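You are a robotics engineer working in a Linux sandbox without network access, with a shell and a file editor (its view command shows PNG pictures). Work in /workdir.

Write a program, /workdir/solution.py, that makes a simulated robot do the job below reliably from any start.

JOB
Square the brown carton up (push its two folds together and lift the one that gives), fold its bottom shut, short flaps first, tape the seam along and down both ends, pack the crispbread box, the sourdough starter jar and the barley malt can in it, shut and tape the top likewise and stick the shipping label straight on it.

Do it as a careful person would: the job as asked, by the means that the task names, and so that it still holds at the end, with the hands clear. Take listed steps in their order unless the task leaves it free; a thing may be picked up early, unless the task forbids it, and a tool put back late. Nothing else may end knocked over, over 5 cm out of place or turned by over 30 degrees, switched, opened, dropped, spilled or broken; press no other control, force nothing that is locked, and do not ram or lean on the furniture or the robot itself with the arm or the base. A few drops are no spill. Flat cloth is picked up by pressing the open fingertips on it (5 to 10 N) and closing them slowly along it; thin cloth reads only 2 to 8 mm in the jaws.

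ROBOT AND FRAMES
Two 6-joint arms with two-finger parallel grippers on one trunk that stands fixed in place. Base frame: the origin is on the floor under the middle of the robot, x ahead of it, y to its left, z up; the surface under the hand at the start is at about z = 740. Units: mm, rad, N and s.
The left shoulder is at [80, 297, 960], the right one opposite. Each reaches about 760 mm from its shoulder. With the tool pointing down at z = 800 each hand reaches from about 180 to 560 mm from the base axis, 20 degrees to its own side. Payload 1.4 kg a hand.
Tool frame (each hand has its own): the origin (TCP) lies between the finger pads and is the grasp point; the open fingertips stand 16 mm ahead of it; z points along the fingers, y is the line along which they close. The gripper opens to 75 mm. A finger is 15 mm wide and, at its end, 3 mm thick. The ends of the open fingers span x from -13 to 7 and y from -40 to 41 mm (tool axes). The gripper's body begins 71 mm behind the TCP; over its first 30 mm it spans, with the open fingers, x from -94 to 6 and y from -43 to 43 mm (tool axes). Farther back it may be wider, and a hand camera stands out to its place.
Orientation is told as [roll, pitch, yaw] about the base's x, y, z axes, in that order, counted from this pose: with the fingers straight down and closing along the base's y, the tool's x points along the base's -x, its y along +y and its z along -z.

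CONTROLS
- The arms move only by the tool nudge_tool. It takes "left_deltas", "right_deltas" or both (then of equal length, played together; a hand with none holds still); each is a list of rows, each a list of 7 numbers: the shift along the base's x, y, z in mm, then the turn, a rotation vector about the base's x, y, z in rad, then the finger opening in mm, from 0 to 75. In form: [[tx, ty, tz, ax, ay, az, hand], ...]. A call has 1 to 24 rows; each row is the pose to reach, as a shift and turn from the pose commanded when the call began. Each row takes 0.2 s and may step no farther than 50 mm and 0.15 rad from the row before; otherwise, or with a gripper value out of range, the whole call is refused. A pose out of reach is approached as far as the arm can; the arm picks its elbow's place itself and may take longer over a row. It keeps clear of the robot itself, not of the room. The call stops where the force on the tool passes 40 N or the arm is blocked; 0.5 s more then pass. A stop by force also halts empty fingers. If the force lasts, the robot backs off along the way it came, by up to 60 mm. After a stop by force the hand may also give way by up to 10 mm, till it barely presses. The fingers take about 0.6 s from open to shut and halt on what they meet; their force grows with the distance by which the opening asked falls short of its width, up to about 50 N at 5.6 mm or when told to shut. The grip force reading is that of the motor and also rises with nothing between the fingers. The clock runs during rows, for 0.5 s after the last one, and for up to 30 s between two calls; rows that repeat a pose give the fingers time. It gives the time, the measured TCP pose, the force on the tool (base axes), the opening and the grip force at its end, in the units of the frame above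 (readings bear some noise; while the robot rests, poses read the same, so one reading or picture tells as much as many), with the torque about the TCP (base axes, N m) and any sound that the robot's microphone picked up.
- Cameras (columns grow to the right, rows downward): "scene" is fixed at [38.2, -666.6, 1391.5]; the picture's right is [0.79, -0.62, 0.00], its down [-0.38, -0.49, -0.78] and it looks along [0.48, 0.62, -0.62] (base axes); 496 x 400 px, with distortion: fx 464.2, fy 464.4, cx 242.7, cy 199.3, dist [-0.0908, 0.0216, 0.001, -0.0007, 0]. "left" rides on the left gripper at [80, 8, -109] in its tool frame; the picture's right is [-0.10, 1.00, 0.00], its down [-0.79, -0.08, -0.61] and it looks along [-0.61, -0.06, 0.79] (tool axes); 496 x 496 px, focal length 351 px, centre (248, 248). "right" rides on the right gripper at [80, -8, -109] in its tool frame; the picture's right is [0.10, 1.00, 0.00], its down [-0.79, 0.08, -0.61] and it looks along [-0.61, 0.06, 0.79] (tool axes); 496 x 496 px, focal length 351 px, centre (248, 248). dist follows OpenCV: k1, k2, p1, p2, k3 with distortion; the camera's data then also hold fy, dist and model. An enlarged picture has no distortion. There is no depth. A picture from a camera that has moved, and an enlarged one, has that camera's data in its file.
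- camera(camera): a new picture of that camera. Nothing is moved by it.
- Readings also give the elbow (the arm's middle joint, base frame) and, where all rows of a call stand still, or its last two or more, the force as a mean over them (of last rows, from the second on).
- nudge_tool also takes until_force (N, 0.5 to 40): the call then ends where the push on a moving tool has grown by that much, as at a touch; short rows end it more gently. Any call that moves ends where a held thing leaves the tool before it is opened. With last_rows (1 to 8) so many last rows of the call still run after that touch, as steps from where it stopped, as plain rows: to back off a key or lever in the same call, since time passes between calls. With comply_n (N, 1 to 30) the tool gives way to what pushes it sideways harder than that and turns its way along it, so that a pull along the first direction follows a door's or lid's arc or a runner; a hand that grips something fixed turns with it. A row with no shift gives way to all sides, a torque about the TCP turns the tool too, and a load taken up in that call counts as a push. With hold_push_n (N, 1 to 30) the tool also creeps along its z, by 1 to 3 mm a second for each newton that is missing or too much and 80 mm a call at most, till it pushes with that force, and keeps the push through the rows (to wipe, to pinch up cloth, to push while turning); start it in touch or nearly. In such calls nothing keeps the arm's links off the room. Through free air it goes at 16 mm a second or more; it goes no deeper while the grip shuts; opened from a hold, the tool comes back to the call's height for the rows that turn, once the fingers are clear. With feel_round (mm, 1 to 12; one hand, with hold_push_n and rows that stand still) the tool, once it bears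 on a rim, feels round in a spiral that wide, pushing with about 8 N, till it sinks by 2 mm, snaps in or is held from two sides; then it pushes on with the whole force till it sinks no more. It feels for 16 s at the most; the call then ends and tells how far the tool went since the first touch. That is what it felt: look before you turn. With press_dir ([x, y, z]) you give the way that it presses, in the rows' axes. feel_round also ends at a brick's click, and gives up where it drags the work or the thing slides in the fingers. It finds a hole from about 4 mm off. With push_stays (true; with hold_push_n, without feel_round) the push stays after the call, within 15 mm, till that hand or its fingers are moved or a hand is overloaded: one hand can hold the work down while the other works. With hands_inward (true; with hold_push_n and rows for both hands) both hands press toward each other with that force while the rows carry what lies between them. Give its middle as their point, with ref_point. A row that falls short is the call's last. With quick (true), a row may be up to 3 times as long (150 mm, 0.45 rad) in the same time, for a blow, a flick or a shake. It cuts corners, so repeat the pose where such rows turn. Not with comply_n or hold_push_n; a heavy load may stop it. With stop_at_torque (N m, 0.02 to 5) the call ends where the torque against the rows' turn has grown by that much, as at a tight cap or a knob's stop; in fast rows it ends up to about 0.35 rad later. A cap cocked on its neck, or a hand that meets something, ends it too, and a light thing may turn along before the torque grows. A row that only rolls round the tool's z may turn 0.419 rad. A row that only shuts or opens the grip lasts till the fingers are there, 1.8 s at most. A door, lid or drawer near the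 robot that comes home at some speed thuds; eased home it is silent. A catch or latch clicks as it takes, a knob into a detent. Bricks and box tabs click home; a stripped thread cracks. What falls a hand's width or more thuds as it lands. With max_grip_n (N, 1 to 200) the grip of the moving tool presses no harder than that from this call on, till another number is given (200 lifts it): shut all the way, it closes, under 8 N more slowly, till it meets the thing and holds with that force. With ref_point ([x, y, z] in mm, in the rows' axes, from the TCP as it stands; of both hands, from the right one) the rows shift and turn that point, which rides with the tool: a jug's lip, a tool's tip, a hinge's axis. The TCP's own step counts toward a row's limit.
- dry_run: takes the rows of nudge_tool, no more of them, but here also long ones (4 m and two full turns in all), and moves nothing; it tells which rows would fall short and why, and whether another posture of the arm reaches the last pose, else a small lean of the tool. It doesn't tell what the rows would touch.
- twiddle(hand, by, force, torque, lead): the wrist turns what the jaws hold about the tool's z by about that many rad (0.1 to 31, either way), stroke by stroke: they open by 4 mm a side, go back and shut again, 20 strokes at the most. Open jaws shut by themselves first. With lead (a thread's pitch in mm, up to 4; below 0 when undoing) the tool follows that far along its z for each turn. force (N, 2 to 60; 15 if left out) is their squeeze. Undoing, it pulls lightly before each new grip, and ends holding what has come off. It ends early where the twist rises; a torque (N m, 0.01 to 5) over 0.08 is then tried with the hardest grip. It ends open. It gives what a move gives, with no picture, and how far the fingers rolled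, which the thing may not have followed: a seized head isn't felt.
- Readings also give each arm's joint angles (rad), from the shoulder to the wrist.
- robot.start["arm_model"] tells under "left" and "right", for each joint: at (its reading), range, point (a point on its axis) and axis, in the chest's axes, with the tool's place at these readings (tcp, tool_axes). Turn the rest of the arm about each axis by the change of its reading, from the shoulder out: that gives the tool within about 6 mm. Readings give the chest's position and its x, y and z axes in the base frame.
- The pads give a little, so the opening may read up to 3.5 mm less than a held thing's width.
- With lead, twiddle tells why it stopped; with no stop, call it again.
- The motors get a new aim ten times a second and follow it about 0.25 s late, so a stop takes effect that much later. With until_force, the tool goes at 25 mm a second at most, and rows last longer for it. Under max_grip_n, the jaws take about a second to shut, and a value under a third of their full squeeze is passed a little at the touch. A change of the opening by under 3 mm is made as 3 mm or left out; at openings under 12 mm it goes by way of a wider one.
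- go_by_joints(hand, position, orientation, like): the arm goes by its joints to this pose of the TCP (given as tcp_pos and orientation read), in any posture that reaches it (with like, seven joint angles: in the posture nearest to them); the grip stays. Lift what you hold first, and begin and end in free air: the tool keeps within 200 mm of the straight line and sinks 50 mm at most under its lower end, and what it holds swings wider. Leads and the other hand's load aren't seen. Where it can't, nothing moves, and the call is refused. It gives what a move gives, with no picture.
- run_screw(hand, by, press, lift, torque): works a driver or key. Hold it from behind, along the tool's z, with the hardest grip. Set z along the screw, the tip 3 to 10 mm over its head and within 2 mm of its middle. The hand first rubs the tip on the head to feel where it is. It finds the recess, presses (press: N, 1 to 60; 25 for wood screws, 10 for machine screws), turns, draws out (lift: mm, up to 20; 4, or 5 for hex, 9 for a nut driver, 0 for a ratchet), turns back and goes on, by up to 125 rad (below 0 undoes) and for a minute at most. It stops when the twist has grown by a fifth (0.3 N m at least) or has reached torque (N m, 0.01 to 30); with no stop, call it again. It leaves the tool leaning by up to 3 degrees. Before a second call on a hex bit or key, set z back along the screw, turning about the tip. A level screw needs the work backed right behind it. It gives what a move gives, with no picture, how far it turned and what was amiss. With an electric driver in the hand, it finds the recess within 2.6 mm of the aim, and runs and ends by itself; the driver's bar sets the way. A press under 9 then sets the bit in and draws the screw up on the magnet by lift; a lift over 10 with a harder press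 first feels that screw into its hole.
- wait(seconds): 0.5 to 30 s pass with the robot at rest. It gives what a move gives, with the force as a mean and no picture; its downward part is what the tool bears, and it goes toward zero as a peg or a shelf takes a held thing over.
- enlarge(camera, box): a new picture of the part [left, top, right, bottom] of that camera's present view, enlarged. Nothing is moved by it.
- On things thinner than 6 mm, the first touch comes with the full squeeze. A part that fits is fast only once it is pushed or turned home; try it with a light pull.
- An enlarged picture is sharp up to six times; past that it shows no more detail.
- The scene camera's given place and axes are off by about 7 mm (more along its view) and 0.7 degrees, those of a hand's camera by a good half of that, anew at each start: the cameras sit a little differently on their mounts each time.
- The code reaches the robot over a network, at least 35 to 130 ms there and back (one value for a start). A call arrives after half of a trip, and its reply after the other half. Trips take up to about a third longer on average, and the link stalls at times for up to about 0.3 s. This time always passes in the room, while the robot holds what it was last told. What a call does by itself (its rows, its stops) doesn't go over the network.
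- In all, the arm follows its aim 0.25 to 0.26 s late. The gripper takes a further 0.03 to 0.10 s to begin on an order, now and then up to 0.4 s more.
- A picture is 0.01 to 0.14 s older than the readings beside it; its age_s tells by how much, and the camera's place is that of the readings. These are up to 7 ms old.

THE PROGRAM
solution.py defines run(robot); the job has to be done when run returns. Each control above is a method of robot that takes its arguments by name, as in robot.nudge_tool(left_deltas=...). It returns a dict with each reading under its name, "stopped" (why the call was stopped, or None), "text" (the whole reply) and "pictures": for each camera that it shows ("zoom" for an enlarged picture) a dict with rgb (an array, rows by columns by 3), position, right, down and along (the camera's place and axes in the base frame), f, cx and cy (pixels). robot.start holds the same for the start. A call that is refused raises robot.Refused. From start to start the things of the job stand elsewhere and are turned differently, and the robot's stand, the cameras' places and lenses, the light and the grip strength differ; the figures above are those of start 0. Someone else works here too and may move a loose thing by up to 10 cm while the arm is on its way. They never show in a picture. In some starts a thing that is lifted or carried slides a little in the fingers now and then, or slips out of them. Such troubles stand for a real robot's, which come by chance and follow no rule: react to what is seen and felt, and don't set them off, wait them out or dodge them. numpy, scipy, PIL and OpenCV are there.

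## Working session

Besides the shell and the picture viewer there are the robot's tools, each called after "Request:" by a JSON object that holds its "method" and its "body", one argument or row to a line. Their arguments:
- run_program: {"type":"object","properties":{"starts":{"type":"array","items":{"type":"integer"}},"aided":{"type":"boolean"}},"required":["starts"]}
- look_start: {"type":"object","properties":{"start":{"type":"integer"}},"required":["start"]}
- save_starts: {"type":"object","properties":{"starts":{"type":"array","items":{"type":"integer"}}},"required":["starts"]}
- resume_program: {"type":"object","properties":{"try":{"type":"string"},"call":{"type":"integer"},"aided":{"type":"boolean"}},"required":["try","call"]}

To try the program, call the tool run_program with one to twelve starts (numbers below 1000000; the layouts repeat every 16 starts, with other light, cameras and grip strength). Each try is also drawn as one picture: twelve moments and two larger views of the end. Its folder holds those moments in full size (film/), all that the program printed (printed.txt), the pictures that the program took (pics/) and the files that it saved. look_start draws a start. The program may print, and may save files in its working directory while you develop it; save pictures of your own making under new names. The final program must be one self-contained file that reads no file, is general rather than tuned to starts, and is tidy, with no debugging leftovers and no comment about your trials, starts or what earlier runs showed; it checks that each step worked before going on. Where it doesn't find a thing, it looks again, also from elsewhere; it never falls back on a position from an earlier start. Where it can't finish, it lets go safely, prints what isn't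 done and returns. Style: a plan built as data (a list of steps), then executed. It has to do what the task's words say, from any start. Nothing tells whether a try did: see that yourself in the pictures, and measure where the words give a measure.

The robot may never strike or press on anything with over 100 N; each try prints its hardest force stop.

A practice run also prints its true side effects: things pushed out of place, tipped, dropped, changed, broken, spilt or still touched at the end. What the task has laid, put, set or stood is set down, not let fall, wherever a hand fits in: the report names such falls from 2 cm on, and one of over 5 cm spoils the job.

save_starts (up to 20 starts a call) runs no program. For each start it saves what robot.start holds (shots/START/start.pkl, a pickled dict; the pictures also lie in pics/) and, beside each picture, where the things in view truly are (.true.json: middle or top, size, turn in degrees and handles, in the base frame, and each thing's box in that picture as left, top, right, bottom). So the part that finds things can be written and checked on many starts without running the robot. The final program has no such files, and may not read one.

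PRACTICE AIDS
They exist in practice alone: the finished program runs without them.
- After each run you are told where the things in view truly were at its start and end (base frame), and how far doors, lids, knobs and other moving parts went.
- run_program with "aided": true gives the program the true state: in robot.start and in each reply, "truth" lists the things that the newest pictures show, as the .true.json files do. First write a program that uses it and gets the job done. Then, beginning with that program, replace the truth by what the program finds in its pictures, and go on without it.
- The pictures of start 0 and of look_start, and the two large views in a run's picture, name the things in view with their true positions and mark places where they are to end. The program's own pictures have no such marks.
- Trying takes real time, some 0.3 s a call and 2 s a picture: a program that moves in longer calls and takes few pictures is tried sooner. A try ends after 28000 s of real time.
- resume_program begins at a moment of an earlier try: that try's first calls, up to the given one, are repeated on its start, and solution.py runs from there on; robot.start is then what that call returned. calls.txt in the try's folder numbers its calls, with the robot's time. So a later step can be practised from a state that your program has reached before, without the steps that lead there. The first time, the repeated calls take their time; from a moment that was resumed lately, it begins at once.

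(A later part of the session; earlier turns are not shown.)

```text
Could not pack the jar: stopped in row 7 (right hand): the held thing left the tool.
The carton is packed, taped and labelled.

start 153: the program ran to its end; ended at 1092 s after 592 calls; force stops 0; side effects: none; picture: runs/128_start153/film.png
truly, at the start (base frame, mm): brown carton middle [495.0, 75.0, 742.0], turned -90.0 degrees; crispbread box middle [437.0, 249.0, 773.0], turned 18.0 degrees; brown carton inside top [450.0, 75.0, 818.0], turned -90.0 degrees; sourdough starter jar middle [375.0, -225.0, 776.0], turned 55.0 degrees; barley malt can middle [377.0, -396.0, 775.0], turned -156.0 degrees; shipping label middle [570.0, 345.0, 815.0], turned -90.0 degrees; brown carton left bottom flap middle [410.0, 110.0, 748.0], turned to 0.0 degrees (shut 90.0, open 0.0); brown carton front bottom flap middle [406.0, 75.0, 742.0], turned to 0.0 degrees (shut 90.0, open 0.0); brown carton left wall middle [495.0, 110.0, 748.0], turned to 2.0 degrees (shut 90.0, open 0.0); brown carton back bottom flap middle [406.0, -75.0, 751.0], turned to 0.0 degrees (shut 90.0, open 0.0); brown carton left top flap middle [580.0, 110.0, 748.0], turned to 0.0 degrees (shut 90.0, open 0.0); brown carton back wall middle [495.0, -75.0, 751.0], turned to 178.0 degrees (shut 90.0, open 0.0); brown carton front top flap middle [584.0, 75.0, 742.0], turned to 0.0 degrees (shut 90.0, open 0.0); brown carton right wall middle [495.0, -110.0, 744.0], turned to 2.0 degrees (shut 90.0, open 0.0); brown carton back top flap middle [584.0, -75.0, 751.0], turned to 0.0 degrees (shut 90.0, open 0.0); label feeder middle [596.0, 345.0, 777.0], turned -90.0 degrees
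truly, at the end (base frame, mm): brown carton middle [415.0, 99.0, 792.0], turned 33.0 degrees; shipping label middle [441.0, 61.0, 845.0], turned -57.0 degrees; bakery door lever middle [189.0, 586.0, 1021.0], turned to -0.0 degrees (shut 0.0, open 40.0); brown carton front top flap middle [436.0, 67.0, 843.0], turned to 90.2 degrees (shut 90.0, open 0.0); brown carton left wall middle [366.0, -25.0, 792.0], turned to 87.5 degrees (shut 90.0, open 0.0); brown carton left top flap middle [397.0, -3.0, 836.0], turned to 94.9 degrees (shut 90.0, open 0.0); brown carton right top flap middle [522.0, 76.0, 839.0], turned to 89.9 degrees (shut 90.0, open 0.0); label feeder middle [596.0, 345.0, 777.0], turned -90.0 degrees; bakery door middle [-100.0, 586.0, 999.0], turned to 0.0 degrees (shut 0.0, open 100.0); brown carton back top flap middle [484.0, 6.0, 843.0], turned to 90.1 degrees (shut 90.0, open 0.0); brown carton right wall middle [553.0, 98.0, 792.0], turned to 87.5 degrees (shut 90.0, open 0.0); brown carton back wall middle [505.0, -26.0, 792.0], turned to 92.5 degrees (shut 90.0, open 0.0)
truly, parts that move: brown carton left bottom flap turns from 90 (shut) to 0 (open) degrees: 0 at the start, 0 to 172 on the way, 99.3 at the end; brown carton front bottom flap turns from 90 (shut) to 0 (open) degrees: 0 at the start, -0.4 to 90.7 on the way, 90 at the end; brown carton left wall turns from 90 (shut) to 0 (open) degrees: 2 at the start, 2 to 135 on the way, 87.5 at the end; brown carton back bottom flap turns from 90 (shut) to 0 (open) degrees: 0 at the start, -0.1 to 90.7 on the way, 90 at the end; brown carton left top flap turns from 90 (shut) to 0 (open) degrees: 0 at the start, 0 to 172 on the way, 94.9 at the end; brown carton back wall turns from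 90 (shut) to 0 (open) degrees: 178 at the start, 45 to 178 on the way, 92.5 at the end; brown carton front top flap turns from 90 (shut) to 0 (open) degrees: 0 at the start, -0.4 to 90.4 on the way, 90.2 at the end; brown carton right wall turns from 90 (shut) to 0 (open) degrees: 2 at the start, 2 to 135 on the way, 87.5 at the end
The carton is packed, taped and labelled.

start 155: the program ran to its end; ended at 1073 s after 576 calls; force stops 0; side effects: none; picture: runs/128_start155/film.png
truly, at the start (base frame, mm): brown carton middle [469.0, 126.0, 742.0], turned -26.0 degrees; crispbread box middle [379.0, 398.0, 773.0], turned -132.0 degrees; brown carton inside top [449.0, 86.0, 818.0], turned -26.0 degrees; sourdough starter jar middle [426.0, -380.0, 776.0], turned -8.0 degrees; barley malt can middle [475.0, -271.0, 775.0], turned -49.0 degrees; shipping label middle [526.0, 392.0, 815.0], turned -113.0 degrees; brown carton left top flap middle [475.0, 217.0, 748.0], turned to 0.0 degrees (shut 90.0, open 0.0); brown carton left wall middle [438.0, 141.0, 748.0], turned to 2.0 degrees (shut 90.0, open 0.0); brown carton front top flap middle [509.0, 205.0, 742.0], turned to 0.0 degrees (shut 90.0, open 0.0); brown carton left bottom flap middle [400.0, 65.0, 748.0], turned to 0.0 degrees (shut 90.0, open 0.0); brown carton front bottom flap middle [430.0, 46.0, 742.0], turned to 0.1 degrees (shut 90.0, open 0.0); label feeder middle [550.0, 382.0, 777.0], turned -113.0 degrees; brown carton back bottom flap middle [564.0, -20.0, 751.0], turned to 0.0 degrees (shut 90.0, open 0.0); brown carton right bottom flap middle [597.0, -33.0, 744.0], turned to -0.0 degrees (shut 90.0, open 0.0); brown carton back top flap middle [643.0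, 139.0, 751.0], turned to 0.0 degrees (shut 90.0, open 0.0); brown carton back wall middle [603.0, 59.0, 751.0], turned to 178.0 degrees (shut 90.0, open 0.0)
truly, at the end (base frame, mm): brown carton middle [412.0, 99.0, 792.0], turned 31.0 degrees; shipping label middle [440.0, 65.0, 845.0], turned -59.0 degrees; brown carton front top flap middle [432.0, 66.0, 843.0], turned to 90.2 degrees (shut 90.0, open 0.0); brown carton left wall middle [359.0, -23.0, 792.0], turned to 87.5 degrees (shut 90.0, open 0.0); label feeder middle [550.0, 382.0, 777.0], turned -113.0 degrees; brown carton left top flap middle [390.0, -2.0, 835.0], turned to 95.7 degrees (shut 90.0, open 0.0); brown carton right top flap middle [518.0, 71.0, 839.0], turned to 89.9 degrees (shut 90.0, open 0.0); brown carton back top flap middle [477.0, 3.0, 843.0], turned to 90.0 degrees (shut 90.0, open 0.0); brown carton right wall middle [550.0, 92.0, 792.0], turned to 87.5 degrees (shut 90.0, open 0.0); brown carton back wall middle [497.0, -29.0, 792.0], turned to 92.5 degrees (shut 90.0, open 0.0)
truly, parts that move: brown carton left top flap turns from 90 (shut) to 0 (open) degrees: 0 at the start, -0.1 to 172 on the way, 95.7 at the end; brown carton left wall turns from 90 (shut) to 0 (open) degrees: 2 at the start, 2 to 135 on the way, 87.5 at the end; brown carton front top flap turns from 90 (shut) to 0 (open) degrees: 0 at the start, -3.6 to 90.4 on the way, 90.2 at the end; brown carton left bottom flap turns from 90 (shut) to 0 (open) degrees: 0 at the start, 0 to 172 on the way, 91.5 at the end; brown carton front bottom flap turns from 90 (shut) to 0 (open) degrees: 0.1 at the start, -0.2 to 90.5 on the way, 90 at the end; brown carton back bottom flap turns from 90 (shut)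 to 0 (open) degrees: 0 at the start, 0 to 90.5 on the way, 90 at the end; brown carton right bottom flap turns from 90 (shut) to 0 (open) degrees: -0 at the start, -0.1 to 172 on the way, 89.7 at the end; brown carton back top flap turns from 90 (shut) to 0 (open) degrees: 0 at the start, -1 to 90.3 on the way, 90 at the end
The carton is packed, taped and labelled.

start 156: the program ran to its end; ended at 1148 s after 636 calls; force stops 0; side effects: none; picture: runs/128_start156/film.png
truly, at the start (base frame, mm): crispbread box middle [448.0, 308.0, 773.0], turned -41.0 degrees; brown carton inside top [501.0, 40.0, 818.0], turned -156.0 degrees; sourdough starter jar middle [349.0, -284.0, 776.0], turned -136.0 degrees; barley malt can middle [321.0, -429.0, 775.0], turned 161.0 degrees; shipping label middle [580.0, 315.0, 815.0], turned -95.0 degrees; brown carton right wall middle [349.0, -75.0, 744.0], turned to 2.0 degrees (shut 90.0, open 0.0); brown carton right top flap middle [384.0, -153.0, 744.0], turned to -0.0 degrees (shut 90.0, open 0.0); brown carton back wall middle [382.0, -61.0, 751.0], turned to 178.0 degrees (shut 90.0, open 0.0); brown carton back top flap middle [417.0, -142.0, 751.0], turned to 0.0 degrees (shut 90.0, open 0.0); brown carton right bottom flap middle [316.0, 3.0, 744.0], turned to -0.0 degrees (shut 90.0, open 0.0); brown carton back bottom flap middle [346.0, 21.0, 751.0], turned to 0.0 degrees (shut 90.0, open 0.0); brown carton front top flap middle [555.0, -82.0, 742.0], turned to 0.0 degrees (shut 90.0, open 0.0); brown carton front bottom flap middle [484.0, 81.0, 742.0], turned to 0.0 degrees (shut 90.0, open 0.0); brown carton left wall middle [551.0, 13.0, 748.0], turned to 2.0 degrees (shut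 90.0, open 0.0); brown carton left top flap middle [585.0, -65.0, 748.0], turned to 0.0 degrees (shut 90.0, open 0.0); brown carton left bottom flap middle [517.0, 91.0, 748.0], turned to 0.0 degrees (shut 90.0, open 0.0)
truly, at the end (base frame, mm): brown carton middle [404.0, 96.0, 792.0], turned 33.0 degrees; shipping label middle [430.0, 61.0, 845.0], turned -57.0 degrees; bakery door lever middle [139.0, 536.0, 1021.0], turned to -0.0 degrees (shut 0.0, open 40.0); brown carton front top flap middle [425.0, 64.0, 843.0], turned to 90.2 degrees (shut 90.0, open 0.0); brown carton left wall middle [356.0, -28.0, 792.0], turned to 87.4 degrees (shut 90.0, open 0.0); brown carton left top flap middle [386.0, -6.0, 833.0], turned to 99.6 degrees (shut 90.0, open 0.0); brown carton right top flap middle [512.0, 73.0, 839.0], turned to 89.9 degrees (shut 90.0, open 0.0); brown carton back top flap middle [473.0, 3.0, 843.0], turned to 90.0 degrees (shut 90.0, open 0.0); red tape gun middle [581.0, -352.0, 769.0], turned 2.0 degrees; brown carton right wall middle [543.0, 95.0, 792.0], turned to 87.4 degrees (shut 90.0, open 0.0); label feeder middle [606.0, 313.0, 777.0], turned -95.0 degrees; brown carton back wall middle [494.0, -29.0, 792.0], turned to 92.6 degrees (shut 90.0, open 0.0); bakery door middle [-150.0, 536.0, 999.0], turned to 0.0 degrees (shut 0.0, open 100.0)
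truly, parts that move: brown carton right wall turns from 90 (shut) to 0 (open) degrees: 2 at the start, 2 to 135 on the way, 87.4 at the end; brown carton right top flap turns from 90 (shut) to 0 (open) degrees: -0 at the start, -0 to 105.9 on the way, 89.9 at the end; brown carton back wall turns from 90 (shut) to 0 (open) degrees: 178 at the start, 45 to 178 on the way, 92.6 at the end; brown carton back top flap turns from 90 (shut) to 0 (open) degrees: 0 at the start, -5.3 to 90.3 on the way, 90 at the end; brown carton right bottom flap turns from 90 (shut) to 0 (open) degrees: -0 at the start, -0.1 to 172 on the way, 89.9 at the end; brown carton back bottom flap turns from 90 (shut) to 0 (open) degrees: 0 at the start, -1.5 to 90.4 on the way, 90 at the end; brown carton front top flap turns from 90 (shut) to 0 (open) degrees: 0 at the start, -2.7 to 90.3 on the way, 90.2 at the end; brown carton front bottom flap turns from 90 (shut) to 0 (open) degrees: 0 at the start, -1.5 to 90.4 on the way, 90 at the end
Could not clear a place for the carton: there is no room for the fingers at the barley malt can.
Could not fold the top flaps: the right long flap does not go down.
The carton is packed, taped and labelled.

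start 158: the program ran to its end; ended at 501 s after 269 calls; force stops 0; side effects: none; picture: runs/128_start158/film.png
truly, at the start (base frame, mm): brown carton middle [458.0, -85.0, 742.0], turned -20.0 degrees; crispbread box middle [396.0, 181.0, 773.0], turned -168.0 degrees; brown carton inside top [443.0, -127.0, 818.0], turned -20.0 degrees; sourdough starter jar middle [423.0, -490.0, 776.0], turned -91.0 degrees; barley malt can middle [426.0, -266.0, 775.0], turned 50.0 degrees; shipping label middle [610.0, 327.0, 815.0], turned -98.0 degrees; bakery door lever middle [189.0, 536.0, 1021.0], turned to -0.0 degrees (shut 0.0, open 40.0); brown carton left bottom flap middle [396.0, -153.0, 748.0], turned to 0.0 degrees (shut 90.0, open 0.0); brown carton front bottom flap middle [428.0, -168.0, 742.0], turned to 0.0 degrees (shut 90.0, open 0.0); brown carton left wall middle [425.0, -73.0, 748.0], turned to 2.0 degrees (shut 90.0, open 0.0); brown carton left top flap middle [454.0, 7.0, 748.0], turned to 0.0 degrees (shut 90.0, open 0.0); brown carton front top flap middle [488.0, -1.0, 742.0], turned to 0.0 degrees (shut 90.0, open 0.0); brown carton back bottom flap middle [569.0, -219.0, 751.0], turned to 0.0 degrees (shut 90.0, open 0.0); bakery door middle [-100.0, 536.0, 999.0], turned to 0.0 degrees (shut 0.0, open 100.0); brown carton back wall middle [599.0, -136.0, 751.0], turned to 178.0 degrees (shut 90.0, open 0.0); brown carton right bottom flap middle [603.0, -227.0, 744.0], turned to -0.0 degrees (shut 90.0, open 0.0)
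truly, at the end (base frame, mm): brown carton middle [412.0, 98.0, 866.0], turned -148.0 degrees; crispbread box middle [392.0, 335.0, 773.0], turned -173.0 degrees; sourdough starter jar middle [423.0, -490.0, 776.0], turned -91.0 degrees; barley malt can middle [345.0, -352.0, 775.0], turned 50.0 degrees; shipping label middle [610.0, 327.0, 815.0], turned -98.0 degrees; brown carton front bottom flap middle [428.0, 73.0, 941.0], turned to 51.3 degrees (shut 90.0, open 0.0); brown carton right wall middle [354.0, -27.0, 866.0], turned to 87.4 degrees (shut 90.0, open 0.0); brown carton front top flap middle [413.0, 97.0, 778.0], turned to 1.7 degrees (shut 90.0, open 0.0); brown carton right bottom flap middle [387.0, -9.0, 910.0], turned to 94.1 degrees (shut 90.0, open 0.0); brown carton right top flap middle [354.0, -27.0, 782.0], turned to 0.2 degrees (shut 90.0, open 0.0); brown carton left bottom flap middle [511.0, 71.0, 911.0], turned to 93.8 degrees (shut 90.0, open 0.0); brown carton back bottom flap middle [471.0, -10.0, 940.0], turned to 53.1 degrees (shut 90.0, open 0.0); brown carton back wall middle [487.0, -36.0, 866.0], turned to 92.6 degrees (shut 90.0, open 0.0); brown carton left wall middle [545.0, 90.0, 866.0], turned to 87.4 degrees (shut 90.0, open 0.0); bakery door middle [-100.0, 536.0, 999.0], turned to 0.0 degrees (shut 0.0, open 100.0); brown carton back top flap middle [487.0, -36.0, 778.0], turned to 0.3 degrees (shut 90.0, open 0.0)
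truly, parts that move: bakery door lever turns from 0 (shut) to 40 (open) degrees: -0 at the start, -0 to -0 on the way, -0 at the end; brown carton left bottom flap turns from 90 (shut) to 0 (open) degrees: 0 at the start, -0.2 to 172 on the way, 93.8 at the end; brown carton front bottom flap turns from 90 (shut) to 0 (open) degrees: 0 at the start, 0 to 90.4 on the way, 51.3 at the end; brown carton left wall turns from 90 (shut) to 0 (open) degrees: 2 at the start, 2 to 135 on the way, 87.4 at the end; brown carton left top flap turns from 90 (shut) to 0 (open) degrees: 0 at the start, 0 to 1.5 on the way, 1.2 at the end; brown carton front top flap turns from 90 (shut) to 0 (open) degrees: 0 at the start, -1.5 to 1.7 on the way, 1.7 at the end; brown carton back bottom flap turns from 90 (shut) to 0 (open) degrees: 0 at the start, 0 to 90.4 on the way, 53.1 at the end; bakery door turns from 0 (shut) to 100 (open) degrees: 0 at the start, 0 to 0 on the way, 0 at the end
Could not fetch the tape gun for the bottom: stopped in row 5 (right hand): the held thing left the tool.
Could not fetch the tape gun for the bottom: the tape gun is not to be seen.
Could not fetch the tape gun for the bottom: the tape gun is not to be seen.
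Could not fetch the tape gun for the bottom: the tape gun is not to be seen.
Not done: fetch the tape gun for the bottom; tape the bottom; put the tape gun back after the bottom; check the tape on the bottom; stand the carton upright; pack the jar; push the jar into the corner; pack the can; pack the crispbread; fold the top flaps; fetch the tape gun for the top; tape the top; put the tape gun back after the top; check the tape on the top; lay the label on the carton; press the label down; clear the hands
```

```bash
cd /workdir; ls runs/128_start150 runs/128_start150/pics | head -60; ls src; grep -n "flat carton\|def find\|def survey\|def spot\|def retrieve" src/*.py
```

```text
runs/128_start150:
calls.txt
film
film.png
pics
printed.txt
solution.py

runs/128_start150/pics:
000_left.json
000_left.png
000_right.json
000_right.png
000_scene.json
000_scene.png
002_left.json
002_left.png
003_right.json
003_right.png
006_left.json
006_left.png
007_right.json
007_right.png
008_zoom.json
008_zoom.png
010_left.json
010_left.png
011_right.json
011_right.png
014_left.json
014_left.png
015_right.json
015_right.png
019_left.json
019_left.png
020_right.json
020_right.png
022_left.json
022_left.png
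023_right.json
023_right.png
026_left.json
026_left.png
027_right.json
027_right.png
037_left.json
037_left.png
038_right.json
038_right.png
040_left.json
040_left.png
041_right.json
041_right.png
042_zoom.json
042_zoom.png
045_left.json
045_left.png
046_right.json
046_right.png
048_left.json
10_geometry.py
20_arms.py
30_vision.py
40_things.py
50_bench.py
60_goods.py
70_carton.py
75_flaps.py
80_tape.py
85_pack.py
87_label.py
90_plan.py
src/50_bench.py:158:    def find(self, thing, views):
src/50_bench.py:213:    def retrieve(self, name):
src/50_bench.py:223:    """Finds the flat carton, and from it the errors of the arms and cameras."""
src/50_bench.py:234:    raise Trouble('the flat carton is not to be seen')
src/50_bench.py:237:def survey(bench):
src/70_carton.py:20:    """Stages in which two fingertips take the flat carton by opposite edges toward the site, and its track."""
src/70_carton.py:66:    """Slides the flat carton to the site, with a fold toward each hand."""
src/70_carton.py:75:    raise Trouble('the flat carton does not come round')
```

View /workdir/runs/128_start150/film.png

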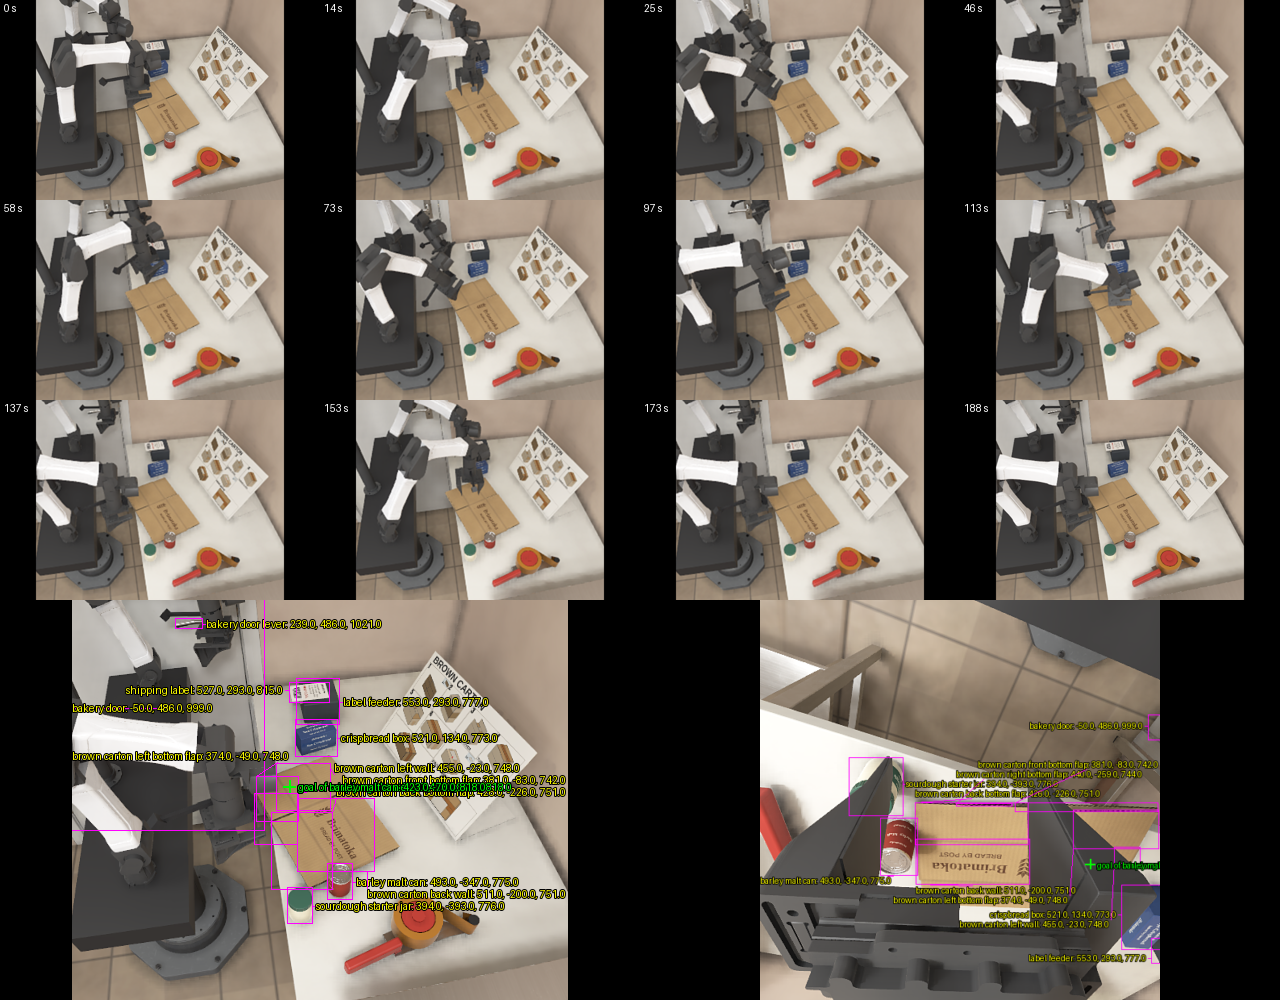

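View /workdir/runs/128_start158/film.png

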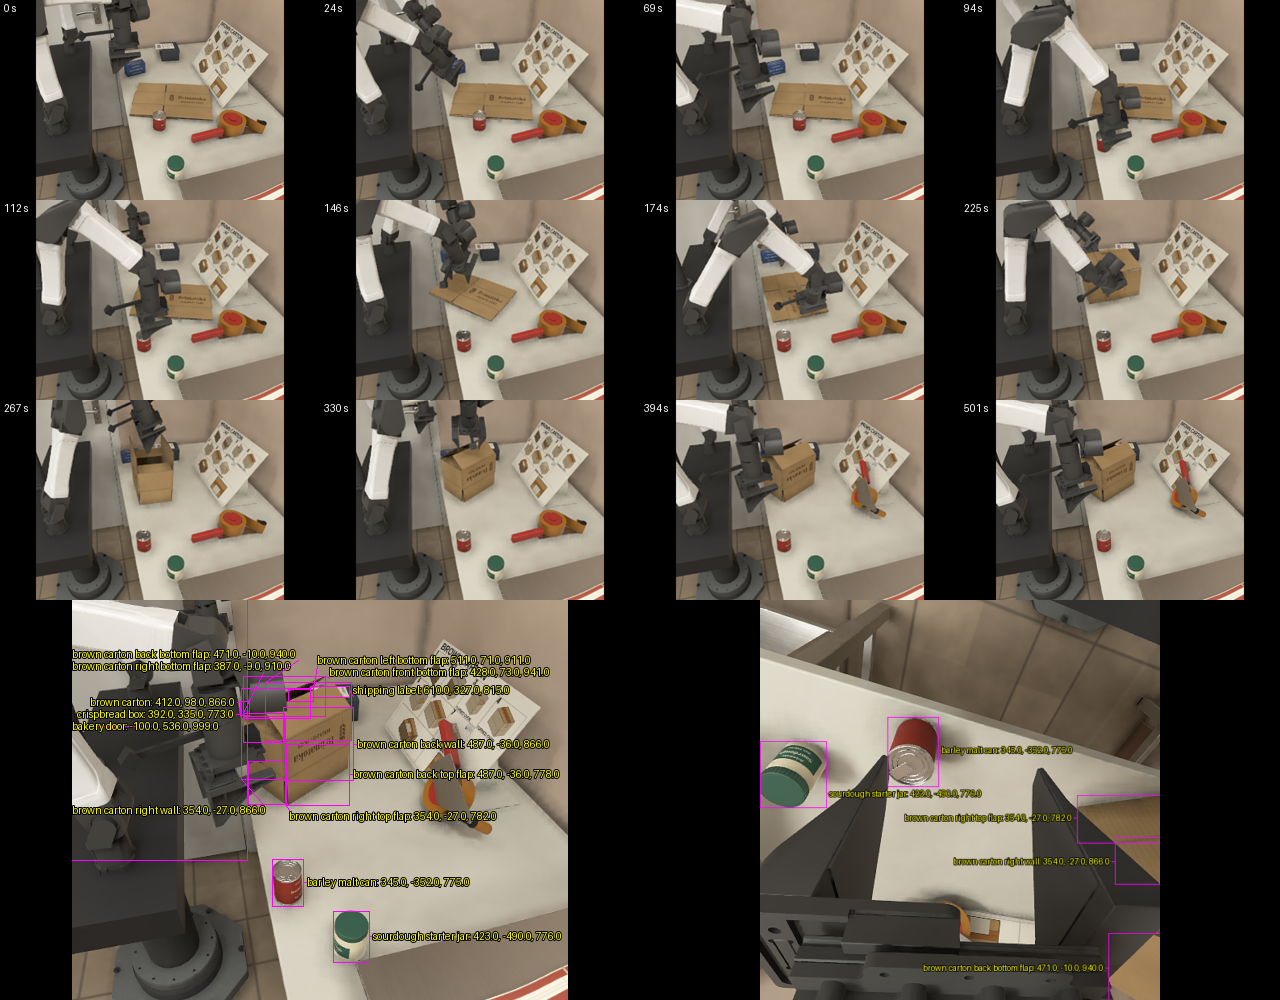

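Request:
{"method": "save_starts", "body": {
  "starts": [150]
}}

```text
shots/150: start.pkl, pics/000_scene.true.json, pics/000_right.true.json, pics/000_left.true.json
```

```bash
cd /workdir && sed -n 1,290p src/50_bench.py
```

```text
# ---------------------------------------------------------------- the work bench

LOOKOUT = {hand: Pose((330, 290 * SIDE[hand], 1035), down(-3 * SIDE[hand], 20)) for hand in HANDS}
# Postures (x, y, z, yaw, lean, side, as for the left hand) from which the cameras show the arms' errors.
POSTURES = ((400, 150, 1020, -25, 16, 0), (430, 140, 900, -85, 5, 0), (440, 170, 930, 20, 5, -40),
            (330, 110, 880, -35, 35, 0), (470, 150, 900, -110, -5, 25))


def mirrored(x, y, z, yaw, lean, side):
    return {hand: Pose((x, y * s, z), down(yaw * s, lean, side * s)) for hand, s in SIDE.items()}


def best_fit(fits):
    return max(filter(None, fits), key=lambda fit: fit.match, default=None)


def fullest_fit(fits):
    """Of poses of one shape, the one with the most outline borne out: one that hides much of it matches cheaply."""
    return max(filter(None, fits), key=lambda fit: fit.support * fit.match ** 0.3, default=None)


class Bench:
    """What is known of the table and the things on it, with the means to look at them and to get about."""

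    def __init__(self, robot):
        self.arms, self.things = Arms(robot), {}
        self.eyes = Eyes(self.arms, self.things)
        self.edge = self.ends = self.site = self.flat_site = None
        self.held, self.homes, self.lost, self.packed, self.awkward = {}, {}, {}, set(), set()
        self.sights, self.landings = [], []
        self.prise_height = 9.5

    @property
    def carton(self):
        return self.things['carton']

    @property
    def free(self):
        return [hand for hand in HANDS if hand not in self.held]

    def put(self, thing):
        self.things[thing.name] = thing
        return thing

    def hold(self, hand, thing, pose):
        """The hand has the thing at about that pose in tool axes, centred and squared by the jaws."""
        self.things.pop(thing.name, None)
        if not thing.round_one:
            across = pose.R[:, 1] * np.sign(pose.R[1, 1])
            pose = Pose(R=from_rotvec(np.cross(across, Y))) * pose
        pose = pose.shifted(-pose(thing.grip_y * Y)[1] * Y)
        middle = pose(20 * X if thing.name == GUN.name else 0 * X)
        if hand not in self.held:
            self.arms.goal[hand] = Way(self.arms.aim(hand), None, -thing.weight * Z, middle)
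        self.held[hand] = thing.moved(pose)
        self.arms.load[hand] = Load(thing.weight, middle, np.column_stack([pose(thing.balls[:, :3]), thing.balls[:, 3]]))

    def release(self, hand, pose=None):
        thing, way, load = self.held.pop(hand), self.arms.goal[hand], self.arms.load[hand]
        self.arms.goal[hand] = Way(way.pose, None, way.force + load.weight * Z, load.middle)
        self.arms.load[hand] = Load()
        if pose is not None:
            self.put(thing.moved(pose))

    def grips(self, hand, thing):
        return abs(self.arms.opening(hand) + 1.5 - thing.width) < 7

    def check_grip(self, hand):
        if not self.grips(hand, self.held[hand]):
            raise Trouble(f'the {self.held[hand].name} has left the fingers')

    def look_in_hand(self, hand, cameras):
        """Measures how the held thing lies between the jaws."""
        self.check_grip(hand)
        thing, tool = self.held[hand], self.arms.pose(hand)
        views = self.views(thing.between(tool), cameras)
        guesses = [thing.moved(Pose(R=turn(Y, angle)) * thing.pose).between(tool) for angle in (0, 10, -10, 20, -20)]
        found = fullest_fit(self.eyes.fit(guess, views, (16, 12, 8, 5, 3, 2), learn=False) for guess in guesses)
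        if found:
            found = self.eyes.fit(found, views, (5, 3, 2), learn=False) or found
            self.hold(hand, thing, tool.inv() * found.pose)
        return self.held[hand]

    def lift(self, hand, height):
        """Takes up part of the weight, and then raises the hand briskly: a loaded arm that creeps would count as blocked."""
        pose, load = self.arms.aim(hand), self.arms.load[hand]
        self.arms.run({hand: Way(pose.shifted(Z), None, -0.4 * load.weight * Z, load.middle)})
        self.arms.run({hand: Way(pose.shifted(height * Z), pace=height / 3)})

    def blocks(self, without=()):
        """The table, what stands beside and behind it, and the things on it."""
        if self.ends is None:
            room = (((150, -900, 0), (1200, 900, 830)), ((0, 450, 0), (1200, 900, 2000)),
                    ((0, -900, 0), (1200, -450, 920)), ((620, -900, 0), (1200, 900, 1200)))
            return [block(Pose(), *corners) for corners in room]
        right, left = self.ends
        room = (((self.edge - 10, -900, 0), (1200, 900, TABLE - 10)), ((0, left + 110, 0), (1200, 1200, 2000)),
                ((0, -1200, 0), (1200, right - 100, 910)))
        leaflet = block(Pose((max(630, self.edge + 370), 0, TABLE), turn(Y, 26)), (0, -270, -100), (300, 380, 320))
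        return [block(Pose(), *corners) for corners in room] + [leaflet] + \
            [part for name, thing in self.things.items() if name not in without for part in thing.blocks()]

    def ease(self, stages, without=()):
        """The least free distance (mm) that these stages leave, a joint near its end counting as little."""
        router, in_joints, in_room = Router(self.arms, self.blocks(without)), 60.0, 60.0
        for stage in stages:
            joints = {hand: joints_for(hand, way.pose)[0] for hand, way in stage.items()}
            for hand, q in joints.items():
                room, idle = self.arms.room(hand, stage[hand].pose), OTHER[hand]
                others = [joints.get(idle)]
                if idle in self.held and idle not in stage:
                    others = [joints_for(idle, pose)[0] for pose in (self.arms.aim(idle), self.arms.sent[idle])]
                in_joints = min(in_joints, 150 * room - 5)
                if room > 0:
                    in_room = min(in_room, *[router.clearance(hand, q, other, stage[hand].gap) for other in others])
        return float(min(in_joints, in_room, in_joints + in_room - 15))

    def go(self, targets, pace=45.0):
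        """Brings hands through free air to their targets, each a pose or a Way. Fingers shut first and open last."""
        arms = self.arms
        arms.regain()
        ways = {hand: target if isinstance(target, Way) else Way(target) for hand, target in targets.items()}
        for idle in set(HANDS) - set(ways) - set(self.held):
            joints = {hand: joints_for(hand, ways.get(hand, arms.goal[hand]).pose)[0] for hand in HANDS}
            if not arms.goal[idle].force.any() and Router(arms, []).between(joints) < 22:
                ways[idle] = Way(HOME[idle])
        arms.trim.update({hand: np.zeros(6) for hand in ways})
        shutting = {hand: Way(arms.aim(hand), way.gap, rest=2) for hand, way in ways.items()
                    if way.gap is not None and way.gap < arms.gap[hand] - 3}
        if shutting:
            arms.run(shutting)
        stages = Router(arms, self.blocks()).stages({hand: way.pose for hand, way in ways.items()}, pace)
        arms.run(*stages, {hand: Way(way.pose, way.gap, rest=1) for hand, way in ways.items()})

    def watching(self, hands, point, distance):
        """A free stage in which the hands' cameras have a point well in view."""
        def choices(hand):
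            for rise, swing in itertools.product((50, 40, 62), (20, 0, 40, -20, -40)):
                yaw = bearing(point - FOOT[hand]) - swing * SIDE[hand]
                R = down(yaw, 70 - rise)
                eye = point + distance * (sin(rise) * Z - cos(rise) * heading(yaw))
                yield Way(Pose(eye - R @ vec(80, 0, -109), R), 75)

        best = [sorted(choices(hand), key=lambda way: -min(30.0, self.ease([{hand: way}])))[:6] for hand in hands]
        return max((dict(zip(hands, ways)) for ways in itertools.product(*best)),
                   key=lambda stage: min(30.0, self.ease([stage])))

    def views(self, thing, hands):
        views = [self.eyes.hand_view(hand) for hand in hands]
        return views + [self.eyes.scene_view(thing.pose.p, 150 + thing.girth / 2.5)]

    def patches(self, thing, views):
        taken = [other.block() for name, other in self.things.items() if name != thing.name]
        return self.eyes.patches(thing, views, taken + [block(Pose(), (0, -900, 0), (self.edge + 10, 900, 1000))])

    def find(self, thing, views):
        """The thing wherever on the table these views show it, or None."""
        quarters = np.array_split(np.arange(0, thing.period or 1, 7.5) - thing.period / 2, thing.period // 90 or 1)
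        best = None
        for patch in self.patches(thing, views):
            guesses = [self.eyes.search(patch, views[:7], min(100.0, thing.girth / 7), turns, 9) for turns in quarters]
            best = fullest_fit([best] + [self.eyes.fit(guess, views, (20, 14, 10, 7, 5, 3, 2), learn=False) for guess in guesses])
            if best and best.match > 0.65:
                break
        return best

    def locate(self, thing, views):
        """The thing where it was expected or near there, or None."""
        found = self.eyes.fit(thing, views, learn=False)
        if found is None or found.match < 0.65:
            turns = np.arange(-40, 41, 8) if thing.period else [0]
            other = self.eyes.fit(self.eyes.search(thing, views, 126, turns, 9), views, learn=False)
            if other and (found is None or other.match > found.match + 0.05):
                found = other
        return found

    def measure(self, thing, views, rivals=None):
        """Locates a thing and learns from it. Where it fits poorly, its rivals are tried too."""
        found = self.locate(thing, views)
        if rivals and (found is None or found.match < 0.85):
            other = best_fit(self.locate(rival, views) for rival in rivals(found or thing))
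            if other and (found is None or other.match > found.match + 0.05):
                found = other
        return found and self.eyes.fit(found, views, (3, 2))

    def overviews(self):
        """Views of the whole table, from one place after another."""
        for poses in (LOOKOUT, mirrored(*POSTURES[0]), HOME):
            self.go({hand: Way(poses[hand], 75) for hand in self.free})
            yield [self.eyes.hand_view(hand) for hand in self.free] + [self.eyes.scene_view(vec(480, 0, TABLE), 1100)]

    def look(self, thing, hands=HANDS, rivals=None):
        """Measures a thing from where the hands are; if that fails, they look from elsewhere and come back."""
        stations = {hand: self.arms.goal[hand] for hand in self.free}
        for went, views in enumerate(itertools.chain([self.views(thing, hands)], self.overviews())):
            found = self.measure(thing, views, rivals) or self.find(thing, views)
            if found:
                self.sights = views
                self.put(found)
                if went and found.pose.gap_to(thing.pose)[0] < 15:
                    self.go(stations)
                return found
        raise Trouble(f'the {thing.name} is not to be seen')

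    def inspect(self, expected=None):
        """The free hands stand back and measure the carton, in whatever state it is."""
        carton = self.put(expected or self.carton)
        self.go(self.watching(self.free, carton.pose.p, 330))
        return self.look(carton, self.free, lambda found: found.rivals() + self.landings)

    def retrieve(self, name):
        """Looks for a thing that has slipped from the fingers, however it has come to lie."""
        for views in self.overviews():
            found = best_fit(self.find(resting, views) for resting in RESTINGS[name])
            if found:
                return self.put(found)
        return None


def calibrate(bench, views):
    """Finds the flat carton, and from it the errors of the arms and cameras."""
    arms, eyes, reaches = bench.arms, bench.eyes, (35, 25, 18, 12, 8, 5, 3, 2, 2)
    slots = np.array([(-35, side * y, 4.5) for side in (1, -1) for y in range(60, 120, 5)])
    for guess in list(eyes.patches(Carton().posed(), views[:5], [])):
        arms.errors, arms.doubt = first_errors()
        carton = eyes.fit(eyes.search(guess, views[2:5], 96, np.arange(0, 180, 6), 12), views, reaches)
        if carton and carton.match > 0.65:
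            poses = [carton.pose.turned(Z, angle) for angle in (0, 180)]
            carton = carton.posed(min(poses, key=lambda pose: np.nanmean(eyes.shade(views, pose(slots), 'light'))))
            arms.errors, arms.doubt = first_errors()
            return eyes.fit(carton, views, reaches) or carton
    raise Trouble('the flat carton is not to be seen')


def survey(bench):
    """Finds everything on the table, and the errors of the arms and cameras."""
    eyes, views = bench.eyes, []
    bench.things.clear()
    bench.ends = None
    for poses in (LOOKOUT, HOME, *[mirrored(*posture) for posture in POSTURES]):
        bench.go({hand: Way(pose, 75) for hand, pose in poses.items()})
        views += [eyes.hand_view(hand) for hand in HANDS]
        if poses is HOME:
            views.append(eyes.scene_view(vec(480, 0, TABLE), 1100))
    bench.go(HOME)
    bench.put(calibrate(bench, views))
    lines = np.array([[(x, y, TABLE) for y in range(-400, 400, 10)] for x in range(170, 420, 5)])
    light = np.array([eyes.shade([view], lines, 'light') for view in views])
    steps = np.nanmean(np.abs(light[:, 2:] - light[:, :-2]).clip(0, 0.1), (0, 2))
    bench.edge = float(lines[1 + np.nanargmax(steps), 0, 0])
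    for thing in (GUN, FEEDER, *GOODS):
        found = bench.find(thing, views)
        for patch in list(bench.patches(thing, views))[:2]:
            if found is None:
                hand = 'left' if patch.pose.p[1] > 0 else 'right'
                bench.go(bench.watching([hand], patch.pose.p, 300))
                found = bench.find(thing, bench.views(patch, [hand]) + views)
        if found is None:
            raise Trouble(f'the {thing.name} is not to be seen')
        views.append(eyes.scene_view(found.pose.p, 150 + thing.girth / 4))
        bench.put(eyes.fit(found, views, (5, 3, 2)) or found)
    sides = np.concatenate([thing.footprint()[:, 1] for thing in bench.things.values()])
    bench.ends = sides.min(), sides.max()
    bench.site = vec(max(450.0, bench.edge + 95), 0, TABLE)
    bench.homes[GUN.name] = bench.things[GUN.name].pose
```

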